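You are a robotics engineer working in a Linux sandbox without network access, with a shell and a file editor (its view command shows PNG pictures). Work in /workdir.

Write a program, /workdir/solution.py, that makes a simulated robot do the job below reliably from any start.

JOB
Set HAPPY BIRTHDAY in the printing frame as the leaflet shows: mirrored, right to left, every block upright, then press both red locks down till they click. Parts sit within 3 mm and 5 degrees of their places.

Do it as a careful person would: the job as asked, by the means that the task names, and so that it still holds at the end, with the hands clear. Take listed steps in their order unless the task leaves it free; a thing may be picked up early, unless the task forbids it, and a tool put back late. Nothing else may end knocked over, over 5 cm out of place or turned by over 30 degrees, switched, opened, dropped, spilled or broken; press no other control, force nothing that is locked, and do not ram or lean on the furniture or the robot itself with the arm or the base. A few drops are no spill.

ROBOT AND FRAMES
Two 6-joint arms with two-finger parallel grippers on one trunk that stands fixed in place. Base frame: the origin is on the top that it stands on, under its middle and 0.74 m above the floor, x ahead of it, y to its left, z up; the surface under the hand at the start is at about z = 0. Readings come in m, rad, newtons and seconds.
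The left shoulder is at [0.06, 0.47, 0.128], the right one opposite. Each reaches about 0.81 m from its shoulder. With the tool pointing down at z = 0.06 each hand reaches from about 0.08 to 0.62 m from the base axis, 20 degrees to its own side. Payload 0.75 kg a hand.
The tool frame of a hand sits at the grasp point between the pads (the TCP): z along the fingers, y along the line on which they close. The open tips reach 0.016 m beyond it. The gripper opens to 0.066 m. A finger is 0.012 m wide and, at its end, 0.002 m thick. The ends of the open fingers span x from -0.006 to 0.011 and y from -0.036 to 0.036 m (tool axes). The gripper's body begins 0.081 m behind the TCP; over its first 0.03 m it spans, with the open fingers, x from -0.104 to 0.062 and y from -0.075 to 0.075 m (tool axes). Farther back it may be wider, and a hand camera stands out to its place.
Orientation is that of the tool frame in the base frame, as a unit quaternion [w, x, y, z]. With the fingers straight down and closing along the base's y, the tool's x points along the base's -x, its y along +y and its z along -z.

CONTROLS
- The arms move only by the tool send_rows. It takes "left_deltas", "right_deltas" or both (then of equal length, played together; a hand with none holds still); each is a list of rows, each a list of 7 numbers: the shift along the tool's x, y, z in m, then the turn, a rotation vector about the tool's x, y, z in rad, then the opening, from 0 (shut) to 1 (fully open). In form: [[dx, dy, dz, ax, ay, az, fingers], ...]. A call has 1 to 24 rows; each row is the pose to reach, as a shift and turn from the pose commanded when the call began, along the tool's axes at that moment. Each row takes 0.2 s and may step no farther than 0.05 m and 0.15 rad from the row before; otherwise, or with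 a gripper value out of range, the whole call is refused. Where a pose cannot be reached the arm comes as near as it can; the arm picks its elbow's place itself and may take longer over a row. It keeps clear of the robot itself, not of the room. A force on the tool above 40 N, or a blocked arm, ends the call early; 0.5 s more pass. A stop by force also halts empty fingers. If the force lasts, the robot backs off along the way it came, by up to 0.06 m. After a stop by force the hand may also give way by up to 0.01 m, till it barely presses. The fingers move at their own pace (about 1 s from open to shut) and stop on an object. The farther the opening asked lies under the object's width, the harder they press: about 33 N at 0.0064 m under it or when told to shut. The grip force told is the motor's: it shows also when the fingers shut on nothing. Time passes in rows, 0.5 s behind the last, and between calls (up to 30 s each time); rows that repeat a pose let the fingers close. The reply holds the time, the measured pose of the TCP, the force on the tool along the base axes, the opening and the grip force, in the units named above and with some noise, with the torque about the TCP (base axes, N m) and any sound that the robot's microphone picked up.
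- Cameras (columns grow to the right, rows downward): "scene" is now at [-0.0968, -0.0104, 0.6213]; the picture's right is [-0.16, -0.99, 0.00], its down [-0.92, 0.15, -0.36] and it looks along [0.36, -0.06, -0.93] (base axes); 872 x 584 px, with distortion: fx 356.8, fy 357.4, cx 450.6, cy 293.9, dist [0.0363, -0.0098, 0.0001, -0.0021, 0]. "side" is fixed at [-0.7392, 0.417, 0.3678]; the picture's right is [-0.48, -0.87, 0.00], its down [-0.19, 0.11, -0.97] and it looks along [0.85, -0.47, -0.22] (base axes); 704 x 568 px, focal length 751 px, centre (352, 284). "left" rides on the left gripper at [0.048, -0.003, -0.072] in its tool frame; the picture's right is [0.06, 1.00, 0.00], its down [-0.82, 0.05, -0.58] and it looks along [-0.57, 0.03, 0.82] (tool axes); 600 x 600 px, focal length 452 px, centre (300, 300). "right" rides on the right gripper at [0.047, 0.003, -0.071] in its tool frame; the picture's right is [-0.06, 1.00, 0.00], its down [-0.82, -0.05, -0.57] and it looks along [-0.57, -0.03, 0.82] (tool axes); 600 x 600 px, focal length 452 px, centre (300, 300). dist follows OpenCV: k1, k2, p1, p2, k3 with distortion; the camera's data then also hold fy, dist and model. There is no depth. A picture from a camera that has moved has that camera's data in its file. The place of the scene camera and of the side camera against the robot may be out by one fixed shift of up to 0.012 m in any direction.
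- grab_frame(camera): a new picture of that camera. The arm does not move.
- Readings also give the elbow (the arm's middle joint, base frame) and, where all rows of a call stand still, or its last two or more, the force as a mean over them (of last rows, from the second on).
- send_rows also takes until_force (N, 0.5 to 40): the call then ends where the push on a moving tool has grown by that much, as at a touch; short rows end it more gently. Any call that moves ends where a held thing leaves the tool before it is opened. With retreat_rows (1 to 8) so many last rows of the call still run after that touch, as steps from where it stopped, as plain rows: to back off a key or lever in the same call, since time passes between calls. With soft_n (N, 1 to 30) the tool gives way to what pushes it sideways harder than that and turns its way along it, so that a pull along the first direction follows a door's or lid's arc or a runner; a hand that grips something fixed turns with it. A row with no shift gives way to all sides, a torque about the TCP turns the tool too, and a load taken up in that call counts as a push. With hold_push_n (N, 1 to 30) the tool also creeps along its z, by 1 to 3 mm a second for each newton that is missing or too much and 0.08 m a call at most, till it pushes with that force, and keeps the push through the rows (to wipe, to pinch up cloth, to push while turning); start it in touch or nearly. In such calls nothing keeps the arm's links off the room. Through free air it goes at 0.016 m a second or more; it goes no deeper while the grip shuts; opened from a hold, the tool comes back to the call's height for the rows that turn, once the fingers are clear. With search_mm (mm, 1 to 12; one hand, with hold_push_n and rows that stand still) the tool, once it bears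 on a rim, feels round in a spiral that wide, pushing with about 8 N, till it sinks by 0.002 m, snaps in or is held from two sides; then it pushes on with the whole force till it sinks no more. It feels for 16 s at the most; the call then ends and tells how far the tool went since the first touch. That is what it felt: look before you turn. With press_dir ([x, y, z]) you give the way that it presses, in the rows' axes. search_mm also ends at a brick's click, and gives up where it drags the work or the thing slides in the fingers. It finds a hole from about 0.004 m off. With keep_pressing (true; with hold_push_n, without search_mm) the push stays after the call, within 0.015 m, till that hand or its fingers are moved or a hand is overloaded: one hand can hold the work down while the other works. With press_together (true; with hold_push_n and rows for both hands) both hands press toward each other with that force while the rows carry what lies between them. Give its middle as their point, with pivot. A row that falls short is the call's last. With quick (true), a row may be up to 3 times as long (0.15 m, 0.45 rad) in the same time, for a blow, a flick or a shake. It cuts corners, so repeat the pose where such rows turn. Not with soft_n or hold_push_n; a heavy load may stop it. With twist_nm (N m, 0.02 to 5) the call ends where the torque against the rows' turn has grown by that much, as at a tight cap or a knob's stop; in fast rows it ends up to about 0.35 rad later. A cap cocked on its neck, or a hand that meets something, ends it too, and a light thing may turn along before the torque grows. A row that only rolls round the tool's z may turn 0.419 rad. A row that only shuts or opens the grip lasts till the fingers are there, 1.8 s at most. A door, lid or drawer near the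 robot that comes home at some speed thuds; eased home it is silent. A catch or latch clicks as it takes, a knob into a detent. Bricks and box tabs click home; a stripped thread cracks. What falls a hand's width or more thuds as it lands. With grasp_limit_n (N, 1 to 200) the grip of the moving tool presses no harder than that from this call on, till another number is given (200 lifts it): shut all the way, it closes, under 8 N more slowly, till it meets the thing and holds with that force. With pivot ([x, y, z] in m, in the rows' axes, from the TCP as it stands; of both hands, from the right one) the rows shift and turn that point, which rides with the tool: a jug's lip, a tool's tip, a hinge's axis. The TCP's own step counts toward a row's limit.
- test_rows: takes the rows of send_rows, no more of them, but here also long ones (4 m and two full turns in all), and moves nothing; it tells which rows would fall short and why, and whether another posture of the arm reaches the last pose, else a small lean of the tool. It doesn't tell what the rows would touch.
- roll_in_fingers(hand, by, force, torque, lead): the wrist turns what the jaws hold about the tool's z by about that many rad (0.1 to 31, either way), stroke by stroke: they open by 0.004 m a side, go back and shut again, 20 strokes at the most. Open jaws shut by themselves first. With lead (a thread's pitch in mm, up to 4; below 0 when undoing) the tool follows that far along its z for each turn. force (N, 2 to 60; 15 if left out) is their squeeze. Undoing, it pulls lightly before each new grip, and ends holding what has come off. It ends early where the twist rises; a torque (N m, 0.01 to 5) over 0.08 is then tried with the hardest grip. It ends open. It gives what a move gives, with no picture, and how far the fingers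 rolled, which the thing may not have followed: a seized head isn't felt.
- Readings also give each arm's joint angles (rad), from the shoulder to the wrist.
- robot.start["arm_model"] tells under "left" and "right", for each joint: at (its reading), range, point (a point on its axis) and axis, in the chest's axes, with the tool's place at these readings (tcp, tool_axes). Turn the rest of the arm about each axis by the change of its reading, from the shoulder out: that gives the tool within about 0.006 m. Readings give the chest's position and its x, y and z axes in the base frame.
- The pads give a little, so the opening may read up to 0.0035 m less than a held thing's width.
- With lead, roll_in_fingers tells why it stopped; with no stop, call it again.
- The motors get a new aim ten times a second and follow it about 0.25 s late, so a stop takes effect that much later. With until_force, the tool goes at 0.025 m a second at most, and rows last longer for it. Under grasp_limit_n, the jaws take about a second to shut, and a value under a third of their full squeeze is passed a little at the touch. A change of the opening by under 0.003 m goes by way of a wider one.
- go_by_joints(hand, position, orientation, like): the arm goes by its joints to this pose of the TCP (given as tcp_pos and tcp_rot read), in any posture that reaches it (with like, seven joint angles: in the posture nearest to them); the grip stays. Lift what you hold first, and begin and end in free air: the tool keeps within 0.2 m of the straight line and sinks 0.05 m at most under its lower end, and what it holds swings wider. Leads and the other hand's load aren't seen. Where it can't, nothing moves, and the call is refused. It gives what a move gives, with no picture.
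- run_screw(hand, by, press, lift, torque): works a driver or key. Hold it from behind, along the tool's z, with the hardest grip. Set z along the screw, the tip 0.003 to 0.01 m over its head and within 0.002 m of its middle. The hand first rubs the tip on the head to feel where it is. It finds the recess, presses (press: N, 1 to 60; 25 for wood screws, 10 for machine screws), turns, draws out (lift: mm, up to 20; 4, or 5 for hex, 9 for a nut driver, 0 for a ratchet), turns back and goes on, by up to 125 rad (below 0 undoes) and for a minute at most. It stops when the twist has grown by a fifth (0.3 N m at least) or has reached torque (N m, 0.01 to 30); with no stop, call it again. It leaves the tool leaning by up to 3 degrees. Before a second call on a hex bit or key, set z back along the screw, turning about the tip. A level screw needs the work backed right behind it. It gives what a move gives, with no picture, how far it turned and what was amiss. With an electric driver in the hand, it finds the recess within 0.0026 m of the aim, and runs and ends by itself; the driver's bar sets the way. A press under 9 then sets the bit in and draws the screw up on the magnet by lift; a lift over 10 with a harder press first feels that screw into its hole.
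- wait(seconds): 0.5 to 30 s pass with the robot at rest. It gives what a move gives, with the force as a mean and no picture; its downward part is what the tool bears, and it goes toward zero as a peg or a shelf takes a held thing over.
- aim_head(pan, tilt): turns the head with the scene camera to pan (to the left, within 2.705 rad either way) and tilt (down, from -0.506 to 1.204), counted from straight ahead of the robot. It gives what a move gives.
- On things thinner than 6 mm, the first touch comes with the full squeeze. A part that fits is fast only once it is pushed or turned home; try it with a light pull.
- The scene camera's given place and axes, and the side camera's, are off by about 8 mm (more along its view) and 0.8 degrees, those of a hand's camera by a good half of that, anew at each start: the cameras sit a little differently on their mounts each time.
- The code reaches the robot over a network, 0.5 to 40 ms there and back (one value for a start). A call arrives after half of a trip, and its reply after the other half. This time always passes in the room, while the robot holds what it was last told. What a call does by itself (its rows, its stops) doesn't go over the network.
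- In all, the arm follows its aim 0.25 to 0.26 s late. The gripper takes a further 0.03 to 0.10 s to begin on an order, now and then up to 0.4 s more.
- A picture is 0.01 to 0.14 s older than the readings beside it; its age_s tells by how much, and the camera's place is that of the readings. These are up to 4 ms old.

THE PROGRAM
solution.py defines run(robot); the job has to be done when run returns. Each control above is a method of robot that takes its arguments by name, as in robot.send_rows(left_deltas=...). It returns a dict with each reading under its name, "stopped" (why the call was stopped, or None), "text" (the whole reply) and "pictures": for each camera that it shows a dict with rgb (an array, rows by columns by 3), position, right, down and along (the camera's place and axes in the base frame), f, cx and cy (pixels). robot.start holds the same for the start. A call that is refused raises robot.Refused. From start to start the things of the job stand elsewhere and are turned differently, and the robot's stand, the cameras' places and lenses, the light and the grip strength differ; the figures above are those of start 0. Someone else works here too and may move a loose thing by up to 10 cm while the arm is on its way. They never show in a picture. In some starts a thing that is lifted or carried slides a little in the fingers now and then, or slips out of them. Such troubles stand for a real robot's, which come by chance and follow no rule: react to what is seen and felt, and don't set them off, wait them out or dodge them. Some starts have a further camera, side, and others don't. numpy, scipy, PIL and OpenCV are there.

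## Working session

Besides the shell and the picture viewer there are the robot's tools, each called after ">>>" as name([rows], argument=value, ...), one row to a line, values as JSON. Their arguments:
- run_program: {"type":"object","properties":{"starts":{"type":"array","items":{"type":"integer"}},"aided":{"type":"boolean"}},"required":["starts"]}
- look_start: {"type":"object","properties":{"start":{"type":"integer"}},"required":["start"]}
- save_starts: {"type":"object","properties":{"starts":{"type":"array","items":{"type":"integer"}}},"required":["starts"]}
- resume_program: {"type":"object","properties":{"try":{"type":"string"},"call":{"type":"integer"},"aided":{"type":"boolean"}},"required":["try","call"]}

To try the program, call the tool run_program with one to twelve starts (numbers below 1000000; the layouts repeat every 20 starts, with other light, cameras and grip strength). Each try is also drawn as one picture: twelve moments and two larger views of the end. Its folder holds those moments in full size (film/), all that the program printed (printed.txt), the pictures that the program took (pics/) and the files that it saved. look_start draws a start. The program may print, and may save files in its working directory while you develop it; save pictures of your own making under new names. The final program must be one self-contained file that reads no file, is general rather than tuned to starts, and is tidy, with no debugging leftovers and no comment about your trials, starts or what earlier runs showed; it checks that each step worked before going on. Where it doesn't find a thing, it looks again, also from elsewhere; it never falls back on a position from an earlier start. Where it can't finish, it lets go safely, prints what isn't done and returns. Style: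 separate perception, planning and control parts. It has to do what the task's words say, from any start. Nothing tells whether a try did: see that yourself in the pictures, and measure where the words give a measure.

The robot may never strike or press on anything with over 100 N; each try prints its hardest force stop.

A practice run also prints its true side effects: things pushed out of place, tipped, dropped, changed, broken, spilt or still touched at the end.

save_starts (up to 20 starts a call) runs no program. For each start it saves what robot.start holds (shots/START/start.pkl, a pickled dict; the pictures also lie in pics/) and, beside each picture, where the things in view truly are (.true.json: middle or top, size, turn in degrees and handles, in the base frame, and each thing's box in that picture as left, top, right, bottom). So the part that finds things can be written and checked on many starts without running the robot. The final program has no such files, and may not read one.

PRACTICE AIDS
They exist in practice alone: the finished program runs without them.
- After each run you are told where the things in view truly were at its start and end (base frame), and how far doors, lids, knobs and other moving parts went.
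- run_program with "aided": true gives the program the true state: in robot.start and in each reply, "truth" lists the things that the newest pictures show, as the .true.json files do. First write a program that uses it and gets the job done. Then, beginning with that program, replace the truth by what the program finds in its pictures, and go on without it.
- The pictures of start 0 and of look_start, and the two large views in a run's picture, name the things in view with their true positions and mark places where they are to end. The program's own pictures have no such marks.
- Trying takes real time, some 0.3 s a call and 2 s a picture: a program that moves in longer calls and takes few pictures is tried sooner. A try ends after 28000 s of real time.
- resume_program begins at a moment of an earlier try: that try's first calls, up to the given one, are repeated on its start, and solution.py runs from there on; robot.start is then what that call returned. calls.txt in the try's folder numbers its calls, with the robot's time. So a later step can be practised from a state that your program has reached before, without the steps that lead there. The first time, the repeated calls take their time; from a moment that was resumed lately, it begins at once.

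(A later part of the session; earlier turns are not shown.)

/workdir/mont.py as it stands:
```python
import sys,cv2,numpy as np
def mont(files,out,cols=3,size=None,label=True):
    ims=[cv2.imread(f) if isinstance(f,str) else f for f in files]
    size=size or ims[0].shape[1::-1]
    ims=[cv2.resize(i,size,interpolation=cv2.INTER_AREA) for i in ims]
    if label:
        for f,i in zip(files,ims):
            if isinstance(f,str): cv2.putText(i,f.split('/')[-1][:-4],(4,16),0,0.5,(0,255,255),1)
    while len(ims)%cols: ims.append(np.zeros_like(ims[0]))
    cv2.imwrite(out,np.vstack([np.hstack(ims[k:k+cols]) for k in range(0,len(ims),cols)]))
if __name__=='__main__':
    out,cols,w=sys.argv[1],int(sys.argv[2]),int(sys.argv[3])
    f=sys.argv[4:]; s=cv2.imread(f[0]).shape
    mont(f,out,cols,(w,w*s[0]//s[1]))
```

```bash
cd /workdir; cat > kin.py <<'EOF'
import numpy as np
from scipy.spatial.transform import Rotation as Rot
J=[0,1,3,4,5,6]
def q2R(q): return Rot.from_quat([q[1],q[2],q[3],q[0]]).as_matrix()
class Kin:
    def __init__(s,start,side):
        m=start['arm_model'][side];c=np.array(start['chest position'])
        s.at=np.array(m['at'])[J];s.pt=(np.array(m['point'])[J]+c)*1000;s.ax=np.array(m['axis'])[J];s.ax/=np.linalg.norm(s.ax,axis=1)[:,None]
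        s.p=(np.array(m['tcp'])+c)*1000;s.R=Rot.from_matrix(np.array(m['tool_axes']).T).as_matrix()
    def fk(s,q):
        R=np.eye(3);t=np.zeros(3);pts=[];axs=[]
        for a,p,d in zip(s.ax,s.pt,q-s.at):
            pts.append(R@p+t);axs.append(R@a)
            r=Rot.from_rotvec(a*d).as_matrix();t=t+R@(p-r@p);R=R@r
        p=R@s.p+t;axs=np.array(axs);pts=np.array(pts)
        return p,R@s.R,np.vstack([np.cross(axs,p-pts).T,axs.T]),pts,axs
    def ik(s,p,R,q):
        q=q.copy()
        for _ in range(20):
            a,b,Jm,*_=s.fk(q);e=np.r_[p-a,Rot.from_matrix(R@b.T).as_rotvec()]
            q+=np.linalg.solve(Jm,e)
            if abs(e).max()<1e-7:break
        return q
EOF
cat > t3.py <<'EOF'
import pickle,sys
from kin import *
np.set_printoptions(precision=1,suppress=True,linewidth=200,floatmode='fixed',formatter={'float':lambda x:'%6.1f'%x})
L=pickle.load(open('runs/003_start0/log.pkl','rb'))
print('pic time',np.mean([e['dt'] for e in L if e['kind']=='pic']))
for side in ('left',):
    K=Kin(L[0]['r'],side);qp=None
    for e in L[1:]:
        if e['side']!=side or e['kind']=='pic':continue
        r=e['r'];q=np.array(r[side+'_joint angles'])[J];p=np.array(r[side+'_tcp_pos'])*1000
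        qc=K.ik(e['p']*1000,e['R'],q)
        if qp is None:qp=qc
        print('%5s %5.1f'%(e['tag'],r['time']),e['p']*1000,p-e['p']*1000,'dq',(qc-qp)*1000,'err',(q-qc)*1000,'fk %.1f'%np.linalg.norm(K.fk(q)[0]-p));qp=qc
EOF
python3 t3.py | cut -c1-175
```

```text
pic time 1.0162262266332454
        1.4 [ 300.0  450.0  220.0] [   1.8    2.6    4.0] dq [   0.0    0.0    0.0    0.0    0.0    0.0] err [ -12.4   15.9  -27.1   -0.1   27.8  -13.7] fk 0.4
        2.4 [ 300.0  450.0  220.0] [   1.5    2.5    4.1] dq [  -0.0    0.0   -0.0   -0.0    0.0   -0.0] err [ -12.4   15.9  -26.1   -0.1   27.8  -13.7] fk 0.4
        3.7 [ 300.0  450.0  220.0] [   0.6    2.6    3.6] dq [   0.0    0.0   -0.0    0.0    0.0    0.0] err [ -12.4   12.9  -24.1   -0.1   27.8  -13.7] fk 0.7
        4.9 [ 300.0  450.0  220.0] [   0.5    2.5    3.5] dq [   0.0   -0.0    0.0    0.0   -0.0    0.0] err [ -11.4   12.9  -24.1   -0.1   27.8  -11.7] fk 0.7
        6.0 [ 300.0  450.0  220.0] [   0.4    2.4    3.5] dq [  -0.0   -0.0    0.0   -0.0    0.0   -0.0] err [ -11.4   12.9  -22.1   -0.1   29.8  -10.7] fk 0.5
        9.4 [ 200.0  250.0  170.0] [  -2.8    4.7    1.6] dq [ 920.2   88.0   93.6   -0.5 -181.7 -650.5] err [   0.4   -7.1    1.3   -1.6   24.5   11.8] fk 0.1
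       10.6 [ 150.0  290.0  170.0] [   1.8   -0.5    2.6] dq [ 103.2 -207.6  162.8    0.1   44.9  103.1] err [  -6.8    8.5  -14.5   -1.7   15.7   -4.4] fk 0.5
       11.9 [ 180.0  241.0   68.0] [  -1.4    1.6    5.3] dq [ -19.2  343.2   78.5   -0.1 -421.7  -19.0] err [   4.4  -15.6   -4.1   -2.6   24.3    2.6] fk 0.5
       13.3 [ 120.0  302.0   68.0] [   0.5    1.0    3.5] dq [ 139.7 -285.1  246.3    0.1   38.8  139.6] err [  -3.3   -5.5  -10.4   -2.7   25.5   -1.0] fk 0.4
       14.5 [  60.0  303.0   68.0] [   0.5    1.5    5.5] dq [ 342.5  -46.6   31.4    0.3   15.3  342.3] err [  -1.8  -14.9  -11.8   -3.0   34.2    0.6] fk 0.5
       15.8 [ 120.0  242.0   68.0] [  -1.4    6.2    3.5] dq [-257.1  257.0 -203.7   -0.2  -53.4 -256.9] err [   0.2  -16.9    1.9   -1.8   33.6   -2.5] fk 0.1
       17.0 [ 119.0  182.0   68.0] [   2.2    6.3    1.4] dq [  55.1  185.1 -195.7    0.1   10.7   55.1] err [ -10.9   -9.9    7.6   -1.8   21.9  -12.6] fk 0.9
       18.6 [ 180.0  301.0   68.0] [   1.4    0.1    3.2] dq [-414.8 -285.1  284.2   -0.4    0.8 -414.6] err [  -6.1    4.2  -16.6    0.5   26.1  -10.0] fk 0.2
       20.1 [  60.0  243.0   68.0] [   2.5    7.0    0.1] dq [ 616.7   70.3  -60.8    0.6   -9.3  616.4] err [ -11.8  -12.1   10.3   -0.0   21.4  -15.3] fk 0.3
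       21.3 [  60.0  182.0   68.0] [   3.2    5.1    1.2] dq [  -0.0  196.8 -202.3    0.0    5.6   -0.0] err [ -10.8   -7.8    5.6   -0.0   20.8  -13.3] fk 0.7
       22.7 [ 180.0  182.0   68.0] [  -3.7    3.8    1.3] dq [-394.5   72.0  -85.7   -0.4   13.6 -394.3] err [   5.7   -7.8    4.3    0.3   19.1    3.9] fk 0.2
       24.1 [ 240.0  242.0   68.0] [  -2.3   -0.8   -0.4] dq [-273.3  -64.7   77.2   -0.2  -12.7 -273.1] err [   5.9   12.9  -12.0    0.6   23.8    5.1] fk 0.7
       25.8 [ 160.9   83.1   63.0] [  -0.9    7.4   -1.8] dq [ 414.7  290.5 -362.6   -4.0    6.7  729.9] err [  -1.7   -8.6   18.6   -0.4   10.1   -5.9] fk 0.5
       27.2 [ 153.9   65.9   86.8] [   1.0    8.8   -9.6] dq [   8.5  -44.2  -17.1   46.0  -34.1 -293.2] err [  -7.2   10.5   14.8   -1.4   16.3    1.4] fk 0.5
       28.3 [ 180.3   25.3   79.7] [  -4.2    5.0   -4.1] dq [ -21.4  200.3 -284.0  -36.5  176.1  164.2] err [   4.2   -2.8   17.7    4.2    5.2   -9.9] fk 0.5
       29.9 [ 156.3  -31.2   86.3] [   0.9    5.3   -4.3] dq [  63.3  154.1 -276.2   29.6  114.6 -352.6] err [  -3.2    4.2    7.9   -1.4   16.5    2.7] fk 0.7
       31.7 [ 180.0  -10.7   93.7] [  -2.7    3.8   -2.9] dq [ -47.5  122.4 -231.2  -20.6  345.4  503.9] err [   5.3   -3.2   17.1   -4.8    3.2   -9.2] fk 0.2
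       33.5 [ 178.0   25.8   74.9] [   1.5    3.4   -9.8] dq [  22.4 -132.9  295.2  -88.1 -175.7 -533.4] err [  -6.1   24.7   -6.2    1.3   15.8    6.2] fk 0.6
       35.0 [ 161.3  -33.8  106.1] [   3.5    6.1   -2.5] dq [  29.5  100.8 -288.7   74.1   80.1  443.4] err [  -7.5    0.9    8.5   -1.8   16.8  -13.2] fk 0.5
       36.4 [ 193.4  -44.5   97.6] [  -1.8    2.6  -13.6] dq [ -72.2  -71.6  159.9   47.4 -273.5 -306.1] err [   3.6   25.5   -2.4   -5.3   14.2    6.9] fk 0.5
       37.8 [ 171.3   69.4  103.4] [   0.9    2.4   -7.2] dq [  22.5 -228.3  347.3  -96.3  135.5  -91.8] err [  -3.9   17.7    1.3    0.1    7.7    3.6] fk 0.5
       38.9 [ 160.8   21.5  117.8] [   0.3    4.9   -3.5] dq [  47.9  129.6 -255.1    0.6  117.4  -36.4] err [  -2.7    0.1   13.4   -0.5    7.3    4.0] fk 0.2
       40.5 [ 174.7   60.2   67.2] [  -3.3    3.7   -7.5] dq [ -75.9 -185.7  469.8   56.8 -492.4  370.4] err [   5.2   14.8    4.6    0.7   10.7  -14.4] fk 0.3
       41.7 [ 126.5   69.7  127.5] [   0.7    5.1  -11.3] dq [ 111.8  -74.8 -111.7   -9.2  284.2  168.0] err [  -5.7   17.6   15.3    2.9    4.5   -9.3] fk 0.6
       43.2 [ 141.9  -49.0  108.1] [   1.4    5.3   -4.5] dq [   7.7  562.2 -848.2    0.6  412.9 -101.9] err [  -4.4   -5.6   27.5   -1.7    1.5    1.6] fk 0.8
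       44.2 [ 142.6  -19.9  107.5] [  -3.9    2.6  -13.5] dq [ -13.3  -99.2  184.7    7.4  -40.9   46.1] err [   6.9   24.6    6.8   -4.1    5.5   -4.6] fk 0.8
 step  45.6 [ 160.0   30.0   70.0] [  -2.1    3.5   -9.0] dq [ -53.7 -252.2  547.7   -7.2 -457.3 -266.6] err [   3.6   21.8   -1.9   -2.8   16.7    2.0] fk 0.4
 step  47.2 [ 160.0   30.0   70.0] [  -2.0    3.7   -9.0] dq [   0.0    0.0   -0.0    0.0    0.0   -0.0] err [   3.6   19.8   -1.9   -2.8   16.7    2.0] fk 0.7
 step  48.7 [ 160.0   30.0   70.0] [  -2.0    3.8   -8.9] dq [   0.0   -0.0    0.0   -0.0   -0.0    0.0] err [   3.6   19.8    0.1   -2.8   16.7    2.0] fk 0.5
 step  50.2 [ 160.0   30.0   70.0] [  -1.9    3.9   -8.7] dq [   0.0    0.0    0.0    0.0    0.0    0.0] err [   3.6   19.8    0.1   -2.8   16.7    2.0] fk 0.4
 step  51.7 [ 160.0   30.0   70.0] [  -2.0    3.8   -8.5] dq [  -0.0    0.0   -0.0   -0.0    0.0   -0.0] err [   3.6   17.8    0.1   -2.8   16.7    2.0] fk 0.6
step0  52.5 [ 162.0   30.0   70.0] [  -3.7    3.8   -8.5] dq [  -4.3    1.4   -2.3   -0.0    0.9   -4.3] err [   5.9   16.4    2.3   -2.8   15.9    5.3] fk 0.9
step0  53.2 [ 164.0   30.0   70.0] [  -3.4    4.5   -8.5] dq [  -4.3    1.4   -2.3   -0.0    0.9   -4.3] err [   7.2   15.0    4.6   -2.8   15.0    3.6] fk 0.7
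step0  53.9 [ 166.0   30.0   70.0] [  -3.7    5.4   -8.4] dq [  -4.3    1.4   -2.3   -0.0    0.9   -4.3] err [   5.5   13.5    7.0   -2.8   15.1    2.9] fk 0.6
step0  54.6 [ 168.0   30.0   70.0] [  -2.9    5.8   -8.1] dq [  -4.3    1.5   -2.4   -0.0    0.9   -4.3] err [   4.8   12.1    9.4   -2.8   14.2    2.2] fk 0.3
step0  55.4 [ 170.0   30.0   70.0] [  -3.3    5.6   -7.2] dq [  -4.3    1.5   -2.4   -0.0    0.9   -4.3] err [   6.1   10.6    7.8   -2.8   15.2    2.5] fk 0.5
step0  56.1 [ 172.0   30.0   70.0] [  -3.8    5.1   -6.5] dq [  -4.3    1.5   -2.5   -0.0    1.0   -4.3] err [   6.4    9.0    8.3   -2.8   16.3    3.7] fk 0.6
step0  56.9 [ 170.0   30.0   70.0] [  -1.8    5.3   -6.4] dq [   4.3   -1.5    2.5    0.0   -1.0    4.3] err [   2.1   10.6    5.8   -2.8   17.2   -0.5] fk 0.3
step0  57.6 [ 168.0   30.0   70.0] [   0.3    5.0   -6.3] dq [   4.3   -1.5    2.4    0.0   -0.9    4.3] err [  -2.2   12.1    2.4   -2.8   18.2   -4.8] fk 0.4
step0  58.3 [ 166.0   30.0   70.0] [   2.3    4.9   -6.3] dq [   4.3   -1.5    2.4    0.0   -0.9    4.3] err [  -6.5   13.5   -0.0   -2.8   17.1   -9.1] fk 0.3
step0  59.1 [ 164.0   30.0   70.0] [   1.4    3.6   -6.2] dq [   4.3   -1.4    2.3    0.0   -0.9    4.3] err [  -3.8   15.0   -2.4   -2.8   16.0   -6.4] fk 0.2
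step0  59.8 [ 162.0   30.0   70.0] [   1.9    3.5   -6.2] dq [   4.3   -1.4    2.3    0.0   -0.9    4.3] err [  -4.1   16.4   -3.7   -2.8   16.9   -7.7] fk 0.4
step0  60.5 [ 160.0   30.0   70.0] [   1.6    3.6   -6.9] dq [   4.3   -1.4    2.3    0.0   -0.9    4.3] err [  -3.4   17.8   -3.9   -2.8   17.7   -6.0] fk 0.4
step0  61.3 [ 158.0   30.0   70.0] [   1.8    3.8   -6.9] dq [   4.3   -1.4    2.2    0.0   -0.8    4.3] err [  -4.7   18.2   -4.2   -2.9   18.6   -5.4] fk 0.2
step0  62.0 [ 156.0   30.0   70.0] [   2.0    3.9   -7.6] dq [   4.3   -1.3    2.2    0.0   -0.8    4.3] err [  -5.1   19.5   -4.3   -2.9   18.4   -6.7] fk 0.2
step0  62.7 [ 154.0   30.0   70.0] [   1.5    3.4   -7.6] dq [   4.3   -1.3    2.1    0.0   -0.8    4.3] err [  -4.4   20.8   -6.4   -2.9   19.2   -5.0] fk 0.4
 step  63.5 [ 160.0   30.0   70.0] [  -4.3    3.5   -7.5] dq [ -13.0    4.0   -6.5   -0.0    2.5  -13.0] err [   8.6   16.8    0.1   -2.8   16.7    6.0] fk 0.1
step1  64.3 [ 160.0   32.0   70.0] [  -3.2    2.6   -8.4] dq [  -1.0   -6.1    9.8   -0.0   -3.7   -1.0] err [   6.6   22.9   -6.8   -2.8   20.5    5.0] fk 0.2
step1  65.0 [ 160.0   34.0   70.0] [  -3.4    1.8   -8.3] dq [  -1.0   -6.0    9.7   -0.0   -3.7   -1.0] err [   7.6   22.9   -7.5   -2.8   20.2    3.9] fk 0.6
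step1  65.7 [ 160.0   36.0   70.0] [  -3.6    2.5   -8.2] dq [  -1.0   -6.0    9.7   -0.0   -3.7   -1.0] err [   6.6   21.9   -5.2   -2.8   18.9    4.9] fk 0.6
step1  66.5 [ 160.0   38.0   70.0] [  -3.3    1.9   -8.1] dq [  -1.0   -6.0    9.6   -0.0   -3.6   -1.0] err [   7.6   22.9   -7.8   -2.8   20.5    5.0] fk 0.5
step1  67.2 [ 160.0   40.0   70.0] [  -2.8    2.2   -8.0] dq [  -1.0   -6.0    9.6   -0.0   -3.6   -1.0] err [   6.6   21.9   -6.3   -2.8   19.0    4.0] fk 0.4
step1  67.9 [ 160.0   42.0   70.0] [  -3.0    2.7   -7.9] dq [  -1.0   -6.0    9.5   -0.0   -3.5   -1.0] err [   5.6   20.8   -5.8   -2.8   18.6    3.0] fk 0.6
step1  68.7 [ 160.0   40.0   70.0] [  -3.0    4.8   -7.8] dq [   1.0    6.0   -9.5    0.0    3.5    1.0] err [   4.6   14.9    3.7   -1.8   15.0    2.0] fk 0.4
step1  69.4 [ 160.0   38.0   70.0] [  -2.5    6.3   -6.6] dq [   1.0    6.0   -9.6    0.0    3.6    1.0] err [   3.6    8.9    9.2   -1.8   15.5    1.0] fk 0.3
step1  70.2 [ 160.0   36.0   70.0] [  -2.2    5.5   -3.7] dq [   1.0    6.0   -9.6    0.0    3.6    1.0] err [   2.6    2.9    8.8   -1.8   16.9   -0.1] fk 0.5
step1  70.9 [ 160.0   34.0   70.0] [  -1.5    5.6   -2.2] dq [   1.0    6.0   -9.7    0.0    3.7    1.0] err [   1.6   -1.1    9.5   -1.8   15.2   -1.1] fk 0.2
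step1  71.6 [ 160.0   32.0   70.0] [  -1.0    5.7   -1.7] dq [   1.0    6.0   -9.7    0.0    3.7    1.0] err [   0.6   -2.1    9.2   -1.8   16.5   -2.0] fk 0.4
step1  72.3 [ 160.0   30.0   70.0] [  -0.8    6.1   -1.4] dq [   1.0    6.1   -9.8    0.0    3.7    1.0] err [  -0.4   -4.2   10.1   -1.8   16.7   -3.0] fk 0.6
step1  73.1 [ 160.0   28.0   70.0] [  -0.1    5.6   -1.3] dq [   1.0    6.1   -9.9    0.0    3.8    1.0] err [  -1.4   -2.3    9.9   -1.9   16.0   -4.0] fk 0.8
step1  73.8 [ 160.0   26.0   70.0] [   0.2    5.7   -1.6] dq [   1.0    6.1   -9.9    0.0    3.8    1.0] err [  -2.4   -1.4    8.9   -1.9   15.1   -5.0] fk 0.3
step1  74.5 [ 160.0   24.0   70.0] [   0.8    5.3   -1.6] dq [   1.0    6.1  -10.0    0.0    3.9    1.0] err [  -3.3   -0.5    4.9   -1.9   17.3   -5.9] fk 0.5
 step  75.3 [ 160.0   30.0   70.0] [   0.0    2.1   -5.5] dq [  -2.9  -18.3   29.8   -0.0  -11.5   -2.9] err [  -0.4   17.8   -8.9   -1.8   21.7   -3.0] fk 0.6
step2  76.1 [ 160.0   30.0   72.0] [   0.0    2.7   -7.6] dq [  -0.0   -2.5   -3.2    0.0    5.6   -0.0] err [  -0.4   20.3   -5.8   -1.8   17.1   -3.0] fk 0.2
step2  77.1 [ 160.0   30.0   74.0] [  -0.4    3.9   -9.2] dq [  -0.0   -2.4   -3.2    0.0    5.7   -0.0] err [  -0.4   22.7   -2.5   -1.9   18.4   -3.0] fk 0.4
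step2  77.8 [ 160.0   30.0   76.0] [  -0.6    4.5   -9.9] dq [  -0.0   -2.4   -3.3    0.0    5.7   -0.0] err [  -0.4   22.1    0.8   -1.9   18.8   -3.0] fk 0.7
step2  78.6 [ 160.0   30.0   78.0] [  -1.0    5.5  -11.5] dq [  -0.0   -2.4   -3.3    0.0    5.7   -0.0] err [  -0.4   22.4    4.1   -1.9   18.1   -3.0] fk 0.7
step2  79.3 [ 160.0   30.0   80.0] [  -1.1    6.6  -12.0] dq [  -0.0   -2.3   -3.4    0.0    5.7   -0.0] err [  -0.4   22.8    5.5   -1.9   17.4   -3.0] fk 0.5
step2  80.0 [ 160.0   30.0   82.0] [  -1.1    6.3  -12.4] dq [  -0.0   -2.3   -3.4    0.0    5.7   -0.0] err [  -0.4   24.0    5.9   -1.9   16.7   -3.0] fk 0.2
step2  80.8 [ 160.0   30.0   80.0] [  -0.9    5.6  -10.4] dq [   0.0    2.3    3.4   -0.0   -5.7    0.0] err [  -0.4   21.8    2.5   -1.9   21.4   -3.0] fk 0.6
step2  81.5 [ 160.0   30.0   78.0] [  -0.6    4.3   -7.8] dq [   0.0    2.3    3.4   -0.0   -5.7    0.0] err [  -0.4   19.4   -0.9   -1.9   20.1   -3.0] fk 0.8
step2  82.3 [ 160.0   30.0   76.0] [  -0.3    3.3   -6.1] dq [   0.0    2.4    3.3   -0.0   -5.7    0.0] err [  -0.4   15.1   -4.2   -1.9   18.8   -3.0] fk 0.6
step2  83.0 [ 160.0   30.0   74.0] [  -0.2    2.5   -4.5] dq [   0.0    2.4    3.3   -0.0   -5.7    0.0] err [  -0.4   12.7   -6.5   -1.9   18.4   -3.0] fk 0.7
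step2  83.7 [ 160.0   30.0   72.0] [  -0.5    2.8   -3.6] dq [   0.0    2.4    3.2   -0.0   -5.7    0.0] err [  -0.4   10.3   -3.8   -1.8   17.1   -3.0] fk 0.4
step2  84.5 [ 160.0   30.0   70.0] [  -0.4    3.1   -2.9] dq [   0.0    2.5    3.2   -0.0   -5.6    0.0] err [  -0.4    7.8   -1.9   -1.8   17.7   -3.0] fk 0.4
step2  85.2 [ 160.0   30.0   68.0] [  -0.2    2.4   -1.2] dq [   0.0    2.5    3.1   -0.0   -5.6    0.0] err [  -0.4    5.3   -5.1   -1.8   20.4   -3.0] fk 0.5
step2  85.9 [ 160.0   30.0   66.0] [  -0.1    2.5   -0.5] dq [   0.0    2.5    3.1   -0.0   -5.6    0.0] err [  -0.4    2.8   -3.2   -1.8   19.0   -3.0] fk 0.5
step2  86.7 [ 160.0   30.0   64.0] [  -0.1    2.6    0.6] dq [   0.0    2.6    3.0   -0.0   -5.6    0.0] err [  -0.4    0.2   -2.2   -1.8   19.6   -3.0] fk 0.7
 step  87.4 [ 160.0   30.0   70.0] [  -0.8    4.7   -5.5] dq [  -0.0   -7.6   -9.3    0.0   16.9   -0.0] err [  -0.4    7.8    7.1   -1.8   12.7   -3.0] fk 0.5
       89.6 [ 200.0  300.0  200.0] [   1.8   -2.2    0.5] dq [-464.8 -859.8  561.6   -0.3  298.1 -464.8] err [   2.4   17.6  -15.5   -1.5    9.6    0.8] fk 0.3
```

```bash
cd /workdir; cat > fitlib.py <<'EOF'
import numpy as np,cv2
from scipy.spatial.transform import Rotation as Rot
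from scipy.ndimage import map_coordinates, gaussian_filter1d
F=451.5
def rv(v): return Rot.from_rotvec(v).as_matrix()
def Rz(d): return Rot.from_euler('z',d,degrees=True).as_matrix()
def campose(pic): return Rot.from_matrix(np.array([pic['right'],pic['down'],pic['along']]).T).as_matrix(),np.array(pic['position'])*1000
def proj(R,C,P):
    c=(P-C)@R; return F*c[...,:2]/c[...,2:]+299.5
def feats(rgb):
    x=rgb.astype(np.float32)
    l=np.log(x.mean(2)+8)
    s=x.sum(2)+24
    return dict(l=l,y=(x[...,0]+x[...,1]-2*x[...,2])/s,r=(2*x[...,0]-x[...,1]-x[...,2])/s, lin=x.mean(2))
def search(img,u,n,rad,sign,tw=2):
    t=np.stack([-n[:,1],n[:,0]],1);s=np.arange(-rad-3,rad+3.01,0.5);w=np.arange(-tw,tw+1)
    p=u[:,None,None]+s[None,:,None,None]*n[:,None,None]+w[None,None,:,None]*t[:,None,None]
    v=map_coordinates(img,[p[...,1],p[...,0]],order=1,mode='nearest').mean(2)
    g=gaussian_filter1d(v,1.6,axis=1,order=1)*2
    g=(g*sign[:,None] if sign is not None else abs(g))[:,5:-5];s=s[5:-5]
    k=np.argmax(g[:,1:-1],1)+1;i=np.arange(len(u));a,b,c=g[i,k-1],g[i,k],g[i,k+1]
    ok=(b>=a)&(b>=c)
    return s[k]+0.25*(a-c)/np.minimum(a-2*b+c,-1e-9),b*ok
def fingermask(L,side):
    ims=np.array([e['pic']['rgb'].mean(2) for e in L if e['kind']=='pic' and e['side']==side and e['g']==1])
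    m=(np.percentile(ims,80,axis=0)<60).astype(np.uint8)
    m=cv2.morphologyEx(m,cv2.MORPH_CLOSE,np.ones((25,25)))
    return cv2.dilate(m,np.ones((13,13)))>0
EOF
cat > t4.py <<'EOF'
import pickle,sys
from fitlib import *
from scipy.optimize import least_squares
np.set_printoptions(precision=2,suppress=True,linewidth=200)
G0=dict(ox=58.,oy=105.,top=16.,bx0=-55.,bx1=-45.,by=50.,bz=17.,dy=80.5,dx=24.,dr=4.,dz=8.3)
def model(G,C):
    P=[];N=[];T=[];K=[];S=[];ID=[]
    def seg(a,b,out,kind,sign,n,id):
        a,b=np.array(a,float),np.array(b,float)
        for f in (np.arange(n)+.5)/n*.94+.03: P.append(a+(b-a)*f);N.append(out);T.append((b-a)/np.linalg.norm(b-a));K.append(kind);S.append(sign);ID.append(id)
    ox,oy,z=G['ox'],G['oy'],G['top']
    for s in(1,-1):
        seg([s*ox,-oy,z],[s*ox,oy,z],[s,0,0],'lin',1 if s*C[0]<ox-4 else -1 if s*C[0]>ox+15 else 0,50,0)
        seg([-ox,s*oy,z],[ox,s*oy,z],[0,s,0],'lin',1 if s*C[1]<oy-4 else -1 if s*C[1]>oy+15 else 0,30,1)
        seg([G['bx0'],s*G['by'],G['bz']],[G['bx1'],s*G['by'],G['bz']],[0,s,0],'lin',-1,6,2)
        x=G['bx1'] if s>0 else G['bx0']
        seg([x,-G['by'],G['bz']],[x,G['by'],G['bz']],[s,0,0],'lin',-1,30,3)
        for a in np.arange(12)*np.pi/6:
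            o=np.array([np.cos(a),np.sin(a),0]);P.append(np.array([s*G['dx'],G['dy'],G['dz']])+G['dr']*o);N.append(o);T.append([-o[1],o[0],0]);K.append('r');S.append(-1);ID.append(4)
    return map(np.array,(P,N,T,K,S,ID))
def measure(ft,mask,G,R,C,rad):
    P,N,T,K,S,ID=model(G,C);u=proj(R,C,P);t=proj(R,C,P+T*.1)-u;t/=np.linalg.norm(t,axis=1)[:,None];n=np.stack([t[:,1],-t[:,0]],1)
    n*=np.sign(((proj(R,C,P+N*.1)-u)*n).sum(1))[:,None]
    ok=(u>4).all(1)&(u<595).all(1)&(S!=0);ui=np.clip(u.astype(int),0,599);ok&=~mask[ui[:,1],ui[:,0]]
    off=np.zeros(len(P));st=np.zeros(len(P))
    for k in set(K):
        m=(K==k)&ok
        if rad>6 and k=='lin':
            for mm,kk in((m&(ID>=2),'y'),(m&(ID<2),'l')):
                if mm.any():off[mm],st[mm]=search(ft[kk],u[mm],n[mm],rad,S[mm]);st[mm]*=80
        elif m.any():off[m],st[m]=search(ft[k],u[m],n[m],rad,S[m])
    ok&=st>np.where(K=='r',.04,2.)
    return ok,u+n*off[:,None],n
def fit(ft,mask,G,R0,C0,R,C,rads=(45,30,20,12,6,3,3)):
    for rad in rads:
        ok,m,n=measure(ft,mask,G,R,C,rad);P=list(model(G,C))[0][ok]
        def res(x):
            r=((proj(rv(x[:3])@R0,C0+x[3:],P)-m[ok])*n[ok]).sum(1)
            sc=max(rad/6,.4)
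            return np.r_[np.sign(r)*np.sqrt(np.log1p((r/sc)**2)),x[:3]/.05,x[3:]/8]
        x=least_squares(res,np.r_[Rot.from_matrix(R@R0.T).as_rotvec(),C-C0],x_scale=[.01]*3+[1]*3).x
        R,C=rv(x[:3])@R0,C0+x[3:]
    r=((proj(R,C,P)-m[ok])*n[ok]).sum(1)
    return R,C,ok,m,n,r
if __name__=='__main__':
  out=[];tiles=[]
  for run,(fx,fy,fa) in (('003_start0',(161,1,-1)),('003_start3',(156,1,-7))):
    L=pickle.load(open(f'runs/{run}/log.pkl','rb'))
    for side in('left','right'):
        mask=fingermask(L,side);prev=None
        for e in L[1:]:
            if e['kind']!='pic' or e['side']!=side or not e['tag'].startswith('frame'):continue
            R0,C0=campose(e['pic']);R0=Rz(-fa)@R0;C0=Rz(-fa)@(C0-[fx,fy,0]);ft=feats(e['pic']['rgb'])
            best=None
            for init in [(R0,C0)]+([(prev[0]@R0,C0+prev[1])] if prev else []):
                o=fit(ft,mask,G0,R0,C0,*init,rads=(45,30,20,12,6,3,3) if init[1] is C0 else (16,12,6,3,3))
                if best is None or (abs(o[5])<.7).sum()>(abs(best[5])<.7).sum():best=o
            R,C,ok,m,n,r=best;prev=(R@R0.T,C-C0)
            print(run,side,e['tag'],C0,C-C0,np.degrees(Rot.from_matrix(R@R0.T).as_rotvec()),len(r),(abs(r)<.7).sum())
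            out.append(dict(run=run,side=side,R=R,C=C,R0=R0,C0=C0,ok=ok,m=m,n=n,e={k:v for k,v in e.items()}))
  pickle.dump(out,open('frameviews.pkl','wb'))
EOF
python3 t4.py
```

```text
003_start0 left frame [-21.18 136.15 129.7 ] [-2.11  1.76  0.78] [1.33 0.68 4.24] 120 83
003_start0 left frame [-12.65 128.7  141.5 ] [ 2.43  5.7  -0.68] [-0.47  1.88  2.92] 211 161
003_start0 left frame [  1.93  78.35 144.  ] [2.08 5.63 0.49] [-0.24  1.71  2.88] 129 109
003_start0 left frame [  4.49  23.68 150.  ] [3.67 4.9  0.34] [-0.12  1.79  2.66] 124 95
003_start0 left frame [  2.3   22.74 169.  ] [2.08 6.63 1.86] [-0.14  1.36  2.49] 134 102
003_start0 left frame [ 23.35  60.22 144.  ] [4.13 5.34 0.65] [-0.17  1.42  2.8 ] 157 120
003_start0 left frame [ -6.71  11.98 177.3 ] [2.4  6.14 1.01] [-0.24  1.51  2.49] 126 103
003_start0 left frame [ 29.78  12.72 149.1 ] [ 0.43  6.63 -2.82] [-1.29  1.46  2.96] 67 59
003_start0 left frame [ 13.93 107.26 172.9 ] [2.98 5.33 0.5 ] [-0.24  1.47  2.79] 209 153
003_start0 left frame [  6.22  62.02 190.7 ] [ 3.72  6.02 -0.33] [-0.45  1.55  2.57] 186 128
003_start0 left frame [ -3.89 113.75 126.5 ] [-2.71 -1.06  3.1 ] [2.44 0.56 4.6 ] 98 86
003_start0 left frame [-49.93 115.85 188.4 ] [  1.34 -10.74   2.14] [4.85 1.37 2.51] 175 103
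003_start0 left frame [-25.94  -9.25 180.4 ] [3.36 6.33 1.5 ] [-0.18  1.46  2.31] 121 96
003_start0 left frame [-31.42  12.05 172.7 ] [3.21 6.11 1.98] [-0.11  1.49  2.4 ] 150 109
003_start0 left frame_step [ -6.24  76.5  133.6 ] [2.55 5.45 0.35] [-0.19  1.6   2.95] 175 130
003_start0 left frame_step [  4.12  79.18 135.8 ] [2.74 5.04 0.59] [-0.21  1.65  2.9 ] 161 121
003_start0 left frame_step [ -8.94  76.76 134.8 ] [2.67 5.24 0.39] [-0.2   1.61  2.92] 176 130
003_start0 left frame_step [ -8.64  76.86 134.9 ] [2.67 5.25 0.38] [-0.19  1.62  2.91] 177 130
003_start0 left frame_step [ -7.34  87.99 134.4 ] [2.64 5.16 0.48] [-0.19  1.6   2.94] 185 137
003_start0 left frame_step [ -3.49  73.65 140.5 ] [2.65 5.31 0.42] [-0.17  1.66  2.89] 167 128
003_start0 left frame_step [ -4.23  76.04 136.7 ] [2.69 5.28 0.52] [-0.21  1.63  2.89] 174 129
003_start0 left frame_step [ -4.97  78.73 142.8 ] [2.59 5.45 0.41] [-0.2   1.61  2.89] 182 134
003_start0 left frame_step [ -4.65  77.33 136.2 ] [2.6  5.3  0.37] [-0.2   1.66  2.92] 173 129
003_start0 left frame_step [ -5.18  78.92 136.5 ] [2.69 5.09 0.57] [-0.2   1.6   2.92] 178 133
003_start0 right frame [-31.83 -73.27 201.4 ] [-1.28 -5.8  -0.5 ] [-0.64 -1.21 -1.18] 196 129
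003_start0 right frame [-32.67 -36.18 207.4 ] [-0.3  -6.08  0.41] [-0.45 -1.32 -1.2 ] 174 101
003_start0 right frame [  1.91 -92.48 187.8 ] [-1.71 -1.47 -0.09] [-1.18 -1.27 -1.17] 150 123
003_start0 right frame [-43.63 -33.27 129.8 ] [-1.14 -5.41 -2.6 ] [-0.41 -0.98 -1.04] 109 91
003_start0 right frame [  -4.4  -114.49  147.  ] [-1.97 -4.57 -1.11] [-0.73 -0.92 -0.98] 120 100
003_start0 right frame [  -9.9  -120.29  180.6 ] [-1.15 -5.63  0.17] [-0.67 -1.04 -1.06] 234 181
003_start0 right frame [ 12.07 -72.6  201.8 ] [-0.74 -5.71  0.42] [-0.58 -1.24 -1.13] 186 131
003_start0 right frame [  2.6  -68.47 127.7 ] [ 0.   -6.18 -0.74] [-0.54 -1.23 -0.9 ] 170 121
003_start0 right frame [ -12.27 -122.43  143.4 ] [ 1.08 -6.44  0.17] [-0.47 -0.94 -0.91] 227 163
003_start0 right frame [-25.01 -91.25 158.2 ] [ 0.1  -6.02 -0.66] [-0.59 -1.02 -0.98] 197 140
003_start0 right frame [ -4.35 -25.68 182.8 ] [-1.55 -5.19 -0.35] [-0.7  -1.05 -1.18] 143 92
003_start0 right frame [ -21.36 -128.49  131.3 ] [-0.55 -6.13 -0.92] [-0.48 -0.8  -0.86] 191 148
003_start0 right frame [ -9.99 -52.18 209.4 ] [-0.55 -5.78  0.27] [-0.49 -1.26 -1.21] 183 110
003_start0 right frame [ 24.51 -51.88 193.3 ] [ -3.93 -10.39  -3.75] [ 0.78 -1.51 -1.69] 161 103
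003_start0 right frame_step [  0.88 -79.   132.9 ] [-0.09 -5.71 -0.29] [-0.58 -0.88 -0.93] 160 117
003_start0 right frame_step [  6.81 -80.89 134.3 ] [-0.19 -5.9  -0.47] [-0.58 -0.83 -0.93] 150 115
003_start0 right frame_step [ -6.21 -79.42 133.6 ] [-0.58 -5.62  0.08] [-0.67 -0.97 -1.01] 175 126
003_start0 right frame_step [ -5.11 -79.7  134.  ] [-0.45 -5.63 -0.26] [-0.67 -0.95 -0.98] 174 126
003_start0 right frame_step [ -2.57 -70.76 139.1 ] [-0.64 -5.72 -0.35] [-0.68 -0.93 -1.02] 167 121
003_start0 right frame_step [ -4.42 -84.79 134.3 ] [-0.31 -5.6  -0.46] [-0.58 -0.89 -0.94] 172 123
003_start0 right frame_step [ -3.96 -82.48 137.4 ] [-0.35 -5.67 -0.67] [-0.59 -0.91 -0.94] 170 127
003_start0 right frame_step [ -3.78 -81.28 144.4 ] [-0.27 -5.92 -0.34] [-0.58 -0.95 -0.97] 174 133
003_start0 right frame_step [ -2.93 -78.66 137.3 ] [-0.31 -5.78 -0.57] [-0.57 -0.87 -0.94] 164 119
003_start0 right frame_step [ -3.3  -80.47 137.6 ] [-0.26 -5.56 -0.42] [-0.56 -0.89 -0.94] 167 121
003_start3 left frame [-30.04 133.03 131.4 ] [-16.45 -16.88  24.26] [ 7.48 -4.33  3.22] 68 60
003_start3 left frame [-22.22 126.84 142.  ] [ -7.46 -14.8   10.73] [ 4.98 -1.52 -3.32] 148 98
003_start3 left frame [ -0.99  78.67 146.  ] [-13.29  17.08   1.95] [ 0.1  -2.56 -2.45] 100 81
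003_start3 left frame [  6.58  26.   151.3 ] [-18.39  24.77   1.74] [-0.15 -4.07 -2.69] 101 66
003_start3 left frame [  4.79  24.16 169.4 ] [-21.59  21.78   2.08] [ 0.07 -4.33 -2.73] 91 70
003_start3 left frame [ 22.36  63.2  145.1 ] [-3.64 60.26 38.27] [ 1.58 -2.4  -1.85] 120 91
003_start3 left frame [ -4.66  11.72 176.3 ] [-26.65  38.82  36.08] [ 3.23 -7.21 -1.59] 107 78
003_start3 left frame [ 32.95  16.34 150.2 ] [-15.36  22.74   4.07] [-0.11 -3.51 -4.33] 64 38
003_start3 left frame [  8.83 108.59 174.5 ] [-11.46  55.53  48.48] [ 3.08 -2.66 -1.79] 148 91
003_start3 left frame [  5.18  64.51 192.2 ] [-14.41  70.73  38.11] [-0.51 -3.62 -2.75] 129 110
003_start3 left frame [-11.21 112.67 129.3 ] [ 9.69 68.89  2.19] [-8.02 -2.26 -6.06] 80 62
003_start3 left frame [-59.34 111.6  191.6 ] [13.31 14.13 14.79] [-0.7   2.63 -2.67] 115 106
003_start3 left frame [-19.03 -11.61 181.8 ] [-5.41 -1.66 38.24] [ 3.77 -0.48 -1.44] 104 75
003_start3 left frame [-26.32   9.26 174.8 ] [-0.64  9.3  39.5 ] [ 2.02  1.41 -1.74] 144 95
003_start3 left frame_step [ -9.74  76.89 135.3 ] [-11.39  16.     0.51] [ 0.04 -1.82 -2.51] 124 91
003_start3 left frame_step [  0.05  80.81 136.7 ] [-12.5   17.53   1.53] [-0.12 -1.95 -2.57] 113 89
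003_start3 left frame_step [-11.02  76.63 137.2 ] [-11.7   16.67  -0.07] [-0.07 -1.91 -2.53] 131 89
003_start3 left frame_step [-10.65  76.88 137.2 ] [-10.51  52.55  32.29] [ 1.77 -2.72 -1.34] 135 96
003_start3 left frame_step [-11.27  87.68 135.1 ] [-9.29 55.42 31.32] [ 1.38 -2.54 -1.45] 137 84
003_start3 left frame_step [ -6.45  74.67 140.5 ] [-11.31  50.94  35.74] [ 2.42 -3.08 -1.13] 134 89
003_start3 left frame_step [ -7.08  76.51 136.5 ] [-11.79  16.85   1.57] [-0.24 -2.   -2.55] 120 92
003_start3 left frame_step [ -8.24  79.39 142.4 ] [-10.82  52.24  34.35] [ 1.98 -2.82 -1.33] 142 90
003_start3 left frame_step [ -7.25  76.28 138.3 ] [-11.99  17.46   0.43] [-0.03 -1.99 -2.56] 117 90
003_start3 left frame_step [ -7.76  77.94 138.6 ] [-10.62  52.31  33.96] [ 1.99 -2.91 -1.24] 140 90
003_start3 right frame [-18.47 -76.02 200.4 ] [ 13.51 -25.51   4.97] [0.65 5.   1.65] 135 97
003_start3 right frame [-23.36 -39.54 206.  ] [-10.95 -26.32  -3.  ] [ 1.59 -2.32  2.1 ] 126 91
003_start3 right frame [ 17.57 -91.44 186.8 ] [ 10.61 -23.23  -4.86] [1.62 4.48 2.15] 92 82
003_start3 right frame [-35.27 -35.26 129.7 ] [-7.21 -1.47  8.39] [-1.12 -1.2   2.01] 116 69
003_start3 right frame [  11.68 -114.83  145.8 ] [-7.13 -1.53 -1.38] [ 1.29 -1.14  2.35] 127 97
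003_start3 right frame [   6.69 -120.99  179.5 ] [-6.22 -2.69 -0.91] [ 1.32 -0.92  2.25] 224 169
003_start3 right frame [ 22.73 -70.25 200.  ] [-8.56 -6.58 -4.92] [ 2.62 -1.41  1.71] 192 124
003_start3 right frame [ 14.9  -66.38 125.2 ] [-6.08 -1.91 -0.34] [ 1.36 -2.15  2.33] 141 101
003_start3 right frame [   5.55 -123.14  139.8 ] [-4.11 -2.07  0.06] [ 1.4  -0.64  2.37] 191 121
003_start3 right frame [-11.13 -93.96 155.7 ] [-4.69 -1.98 -0.98] [ 1.38 -1.01  2.59] 190 143
003_start3 right frame [  4.54 -24.63 181.2 ] [ 16.21 -29.34  -1.48] [1.49 6.22 1.96] 94 87
003_start3 right frame [  -3.07 -128.43  130.  ] [-5.92 -2.71 -1.25] [ 1.48 -1.06  2.53] 198 153
003_start3 right frame [  0.69 -52.41 209.5 ] [-5.46 -2.54 -0.94] [ 1.4  -1.01  2.1 ] 185 128
003_start3 right frame [ 35.34 -49.86 193.1 ] [-7.95 -2.77 -4.65] [ 1.95 -1.53  1.86] 159 113
003_start3 right frame_step [ 12.44 -78.37 133.3 ] [-5.24 -2.63 -1.25] [ 1.36 -0.85  2.37] 155 105
003_start3 right frame_step [ 20.17 -79.74 134.4 ] [-6.3  -2.2  -0.65] [ 1.24 -0.93  2.31] 150 107
003_start3 right frame_step [  7.1  -79.13 133.5 ] [-5.1  -2.37 -1.01] [ 1.38 -0.86  2.34] 157 110
003_start3 right frame_step [  7.83 -79.34 133.8 ] [-5.77 -2.24 -1.3 ] [ 1.4  -0.87  2.41] 155 104
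003_start3 right frame_step [  9.24 -70.3  138.1 ] [-5.83 -2.26 -0.85] [ 1.29 -1.03  2.28] 155 113
003_start3 right frame_step [  9.18 -83.81 132.1 ] [-4.97 -2.36 -0.98] [ 1.4  -0.83  2.36] 160 110
003_start3 right frame_step [  9.37 -82.07 135.  ] [-5.09 -2.81 -1.36] [ 1.34 -0.86  2.34] 162 107
003_start3 right frame_step [  9.63 -80.93 141.9 ] [-5.2  -2.49 -1.05] [ 1.38 -0.87  2.32] 164 119
003_start3 right frame_step [ 10.17 -78.75 136.7 ] [-5.33 -2.54 -1.16] [ 1.37 -0.87  2.34] 157 110
003_start3 right frame_step [ 10.09 -80.57 137.3 ] [-5.36 -2.18 -1.25] [ 1.47 -0.84  2.34] 158 112
```

```bash
cd /workdir; cat > t5.py <<'EOF'
import pickle,sys
from t4 import *
from kin import *
V=pickle.load(open('frameviews.pkl','rb'))
FR={'003_start0':(161,1,-1),'003_start3':(156,1,-7)}
# nominal mounts
for side in('left','right'):
    a=[];b=[]
    for v in V:
        if v['side']!=side:continue
        r=v['e']['r'];Rt=q2R(r[side+'_tcp_rot']);R,C=campose(v['e']['pic']);a.append(Rt.T@(C-np.array(r[side+'_tcp_pos'])*1000));b.append(Rt.T@R)
    Rm=Rot.from_matrix(b).mean();print(side,np.mean(a,0),np.std(a,0),Rm.as_matrix().round(4).tolist(),Rm.as_euler('ZYZ',degrees=True),Rm.as_euler('XYZ',degrees=True))
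    globals()['M'+side]=(Rm.as_matrix(),np.mean(a,0))
res_all={}
for run in FR:
  L=pickle.load(open(f'runs/{run}/log.pkl','rb'));fx,fy,fa=FR[run]
  for side in('left','right'):
    K=Kin(L[0]['r'],side);Rm,pm=globals()['M'+side];mask=fingermask(L,side)
    vs=[v for v in V if v['run']==run and v['side']==side]
    for v in vs:
        R,C=campose(v['e']['pic']);Rt=R@Rm.T;v['q']=K.ik(C-Rt@pm,Rt,np.array(v['e']['r'][side+'_joint angles'])[J])
    def pred(x,v):
        p,R,*_=K.fk(v['q']+x[:6]);Rc=R@rv(x[6:9])@Rm;C=p+R@(pm+x[9:12])
        return Rz(-fa-x[14])@Rc,Rz(-fa-x[14])@(C-[fx+x[12],fy+x[13],0])
    sig=np.r_[[.04]*6,[.005]*3,[2.5]*3,.3,.3,.3]
    def rs(x,v):
        R,C=pred(x,v);Rt=R@Rm.T;Rv=v['R']@Rm.T
        return np.r_[(C-Rt@pm-v['C']+Rv@pm)/.5,np.degrees(Rot.from_matrix(R@v['R'].T).as_rotvec())/.15]
    med=np.median([v['C']-v['C0'] for v in vs],0) if (run,side)!=('003_start3','left') else np.array([-11.5,17,1])
    use=[v for v in vs if np.linalg.norm(v['C']-v['C0']-med)<2.5]
    x=np.zeros(15)
    for it in range(3):
        x=least_squares(lambda x:np.r_[np.concatenate([rs(x,v) for v in use]),x/sig],x,x_scale=sig,loss='soft_l1').x
        if it<2:
          for v in vs:
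            R0,C0=pred(x,v);o=fit(feats(v['e']['pic']['rgb']),mask,G0,R0,C0,R0,C0,rads=(10,6,3,3));v['R'],v['C'],v['ok'],v['m'],v['n'],_=o
        use=vs
    print(run,side,'dq deg',np.degrees(x[:6]),'mount',np.degrees(x[6:9]),x[9:])
    e=np.array([rs(x,v) for v in vs])*([.5]*3+[.15]*3);print('  rms',np.sqrt((e**2).mean(0)),'med',np.median(abs(e),0),'max',abs(e).max(0))
    res_all[run,side]=x
pickle.dump(V,open('frameviews2.pkl','wb'));pickle.dump(res_all,open('cal.pkl','wb'))
EOF
python3 t5.py
```

```text
left [ 47.54  -2.53 -70.88] [0.62 0.22 0.13] [[0.0593, -0.8165, -0.5742], [0.9982, 0.0487, 0.0338], [0.0004, -0.5752, 0.818]] [176.63  35.12 -90.04] [ -2.37 -35.05  85.84]
right [ 47.56   3.09 -71.51] [0.48 0.24 0.16] [[-0.06, -0.8169, -0.5736], [0.9982, -0.0491, -0.0345], [0.0, -0.5747, 0.8184]] [-176.56   35.08  -90.  ] [  2.41 -35.01  94.2 ]
003_start0 left dq deg [-0.69 -0.21 -0.09  1.76  0.68  1.58] mount [-0.02 -0.21 -0.04] [ 3.75  3.83  1.95  0.   -0.05  0.05]
  rms [0.48 0.34 0.36 0.29 0.2  0.15] med [0.09 0.13 0.08 0.05 0.04 0.03] max [1.87 0.87 1.5  1.07 0.74 0.58]
003_start0 right dq deg [ 0.07 -0.03  0.13 -0.99  0.39  1.74] mount [ 0.11 -0.06  0.01] [ 4.06  1.26  0.78 -0.02  0.03 -0.33]
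  rms [0.57 0.85 0.61 0.31 0.15 0.1 ] med [0.23 0.13 0.11 0.06 0.06 0.03] max [2.49 2.99 2.41 1.41 0.51 0.48]
003_start3 left dq deg [-0.46 -4.94  5.97 -1.67 -1.92 -1.64] mount [-0.28  0.15  0.05] [ -5.51 -14.27   7.63  -0.01  -0.15   0.63]
  rms [2.9  5.17 3.11 0.65 1.13 0.63] med [0.95 0.99 0.83 0.1  0.13 0.08] max [ 8.74 17.38 12.79  2.42  3.81  1.64]
003_start3 right dq deg [ 1.03 -0.11  0.26 -1.03 -1.54 -1.03] mount [-0.04 -0.08 -0.03] [ 4.93  2.68 -0.38  0.03  0.06  0.18]
  rms [0.65 0.82 1.81 0.61 0.29 0.14] med [0.32 0.21 0.19 0.04 0.12 0.04] max [2.11 2.67 7.39 2.54 1.11 0.44]
```

```bash
cd /workdir; cat > t6.py <<'EOF'
import pickle
from t4 import *
from mont import mont
V=pickle.load(open('frameviews2.pkl','rb'))
vs=[v for v in V if v['run']=='003_start3' and v['side']=='left']
ims=[]
for v in [vs[i] for i in (1,2,8,9,11,14)]:
    im=v['e']['pic']['rgb'][...,::-1].copy();P=list(model(G0,v['C']))[0]
    for u in proj(v['R'],v['C'],P):cv2.circle(im,tuple(np.round(u).astype(int)),1,(0,255,0),-1)
    ims.append(im)
mont(ims,'v/a.png',3,(500,500))
EOF
python3 t6.py
```

```text
(no output)
```

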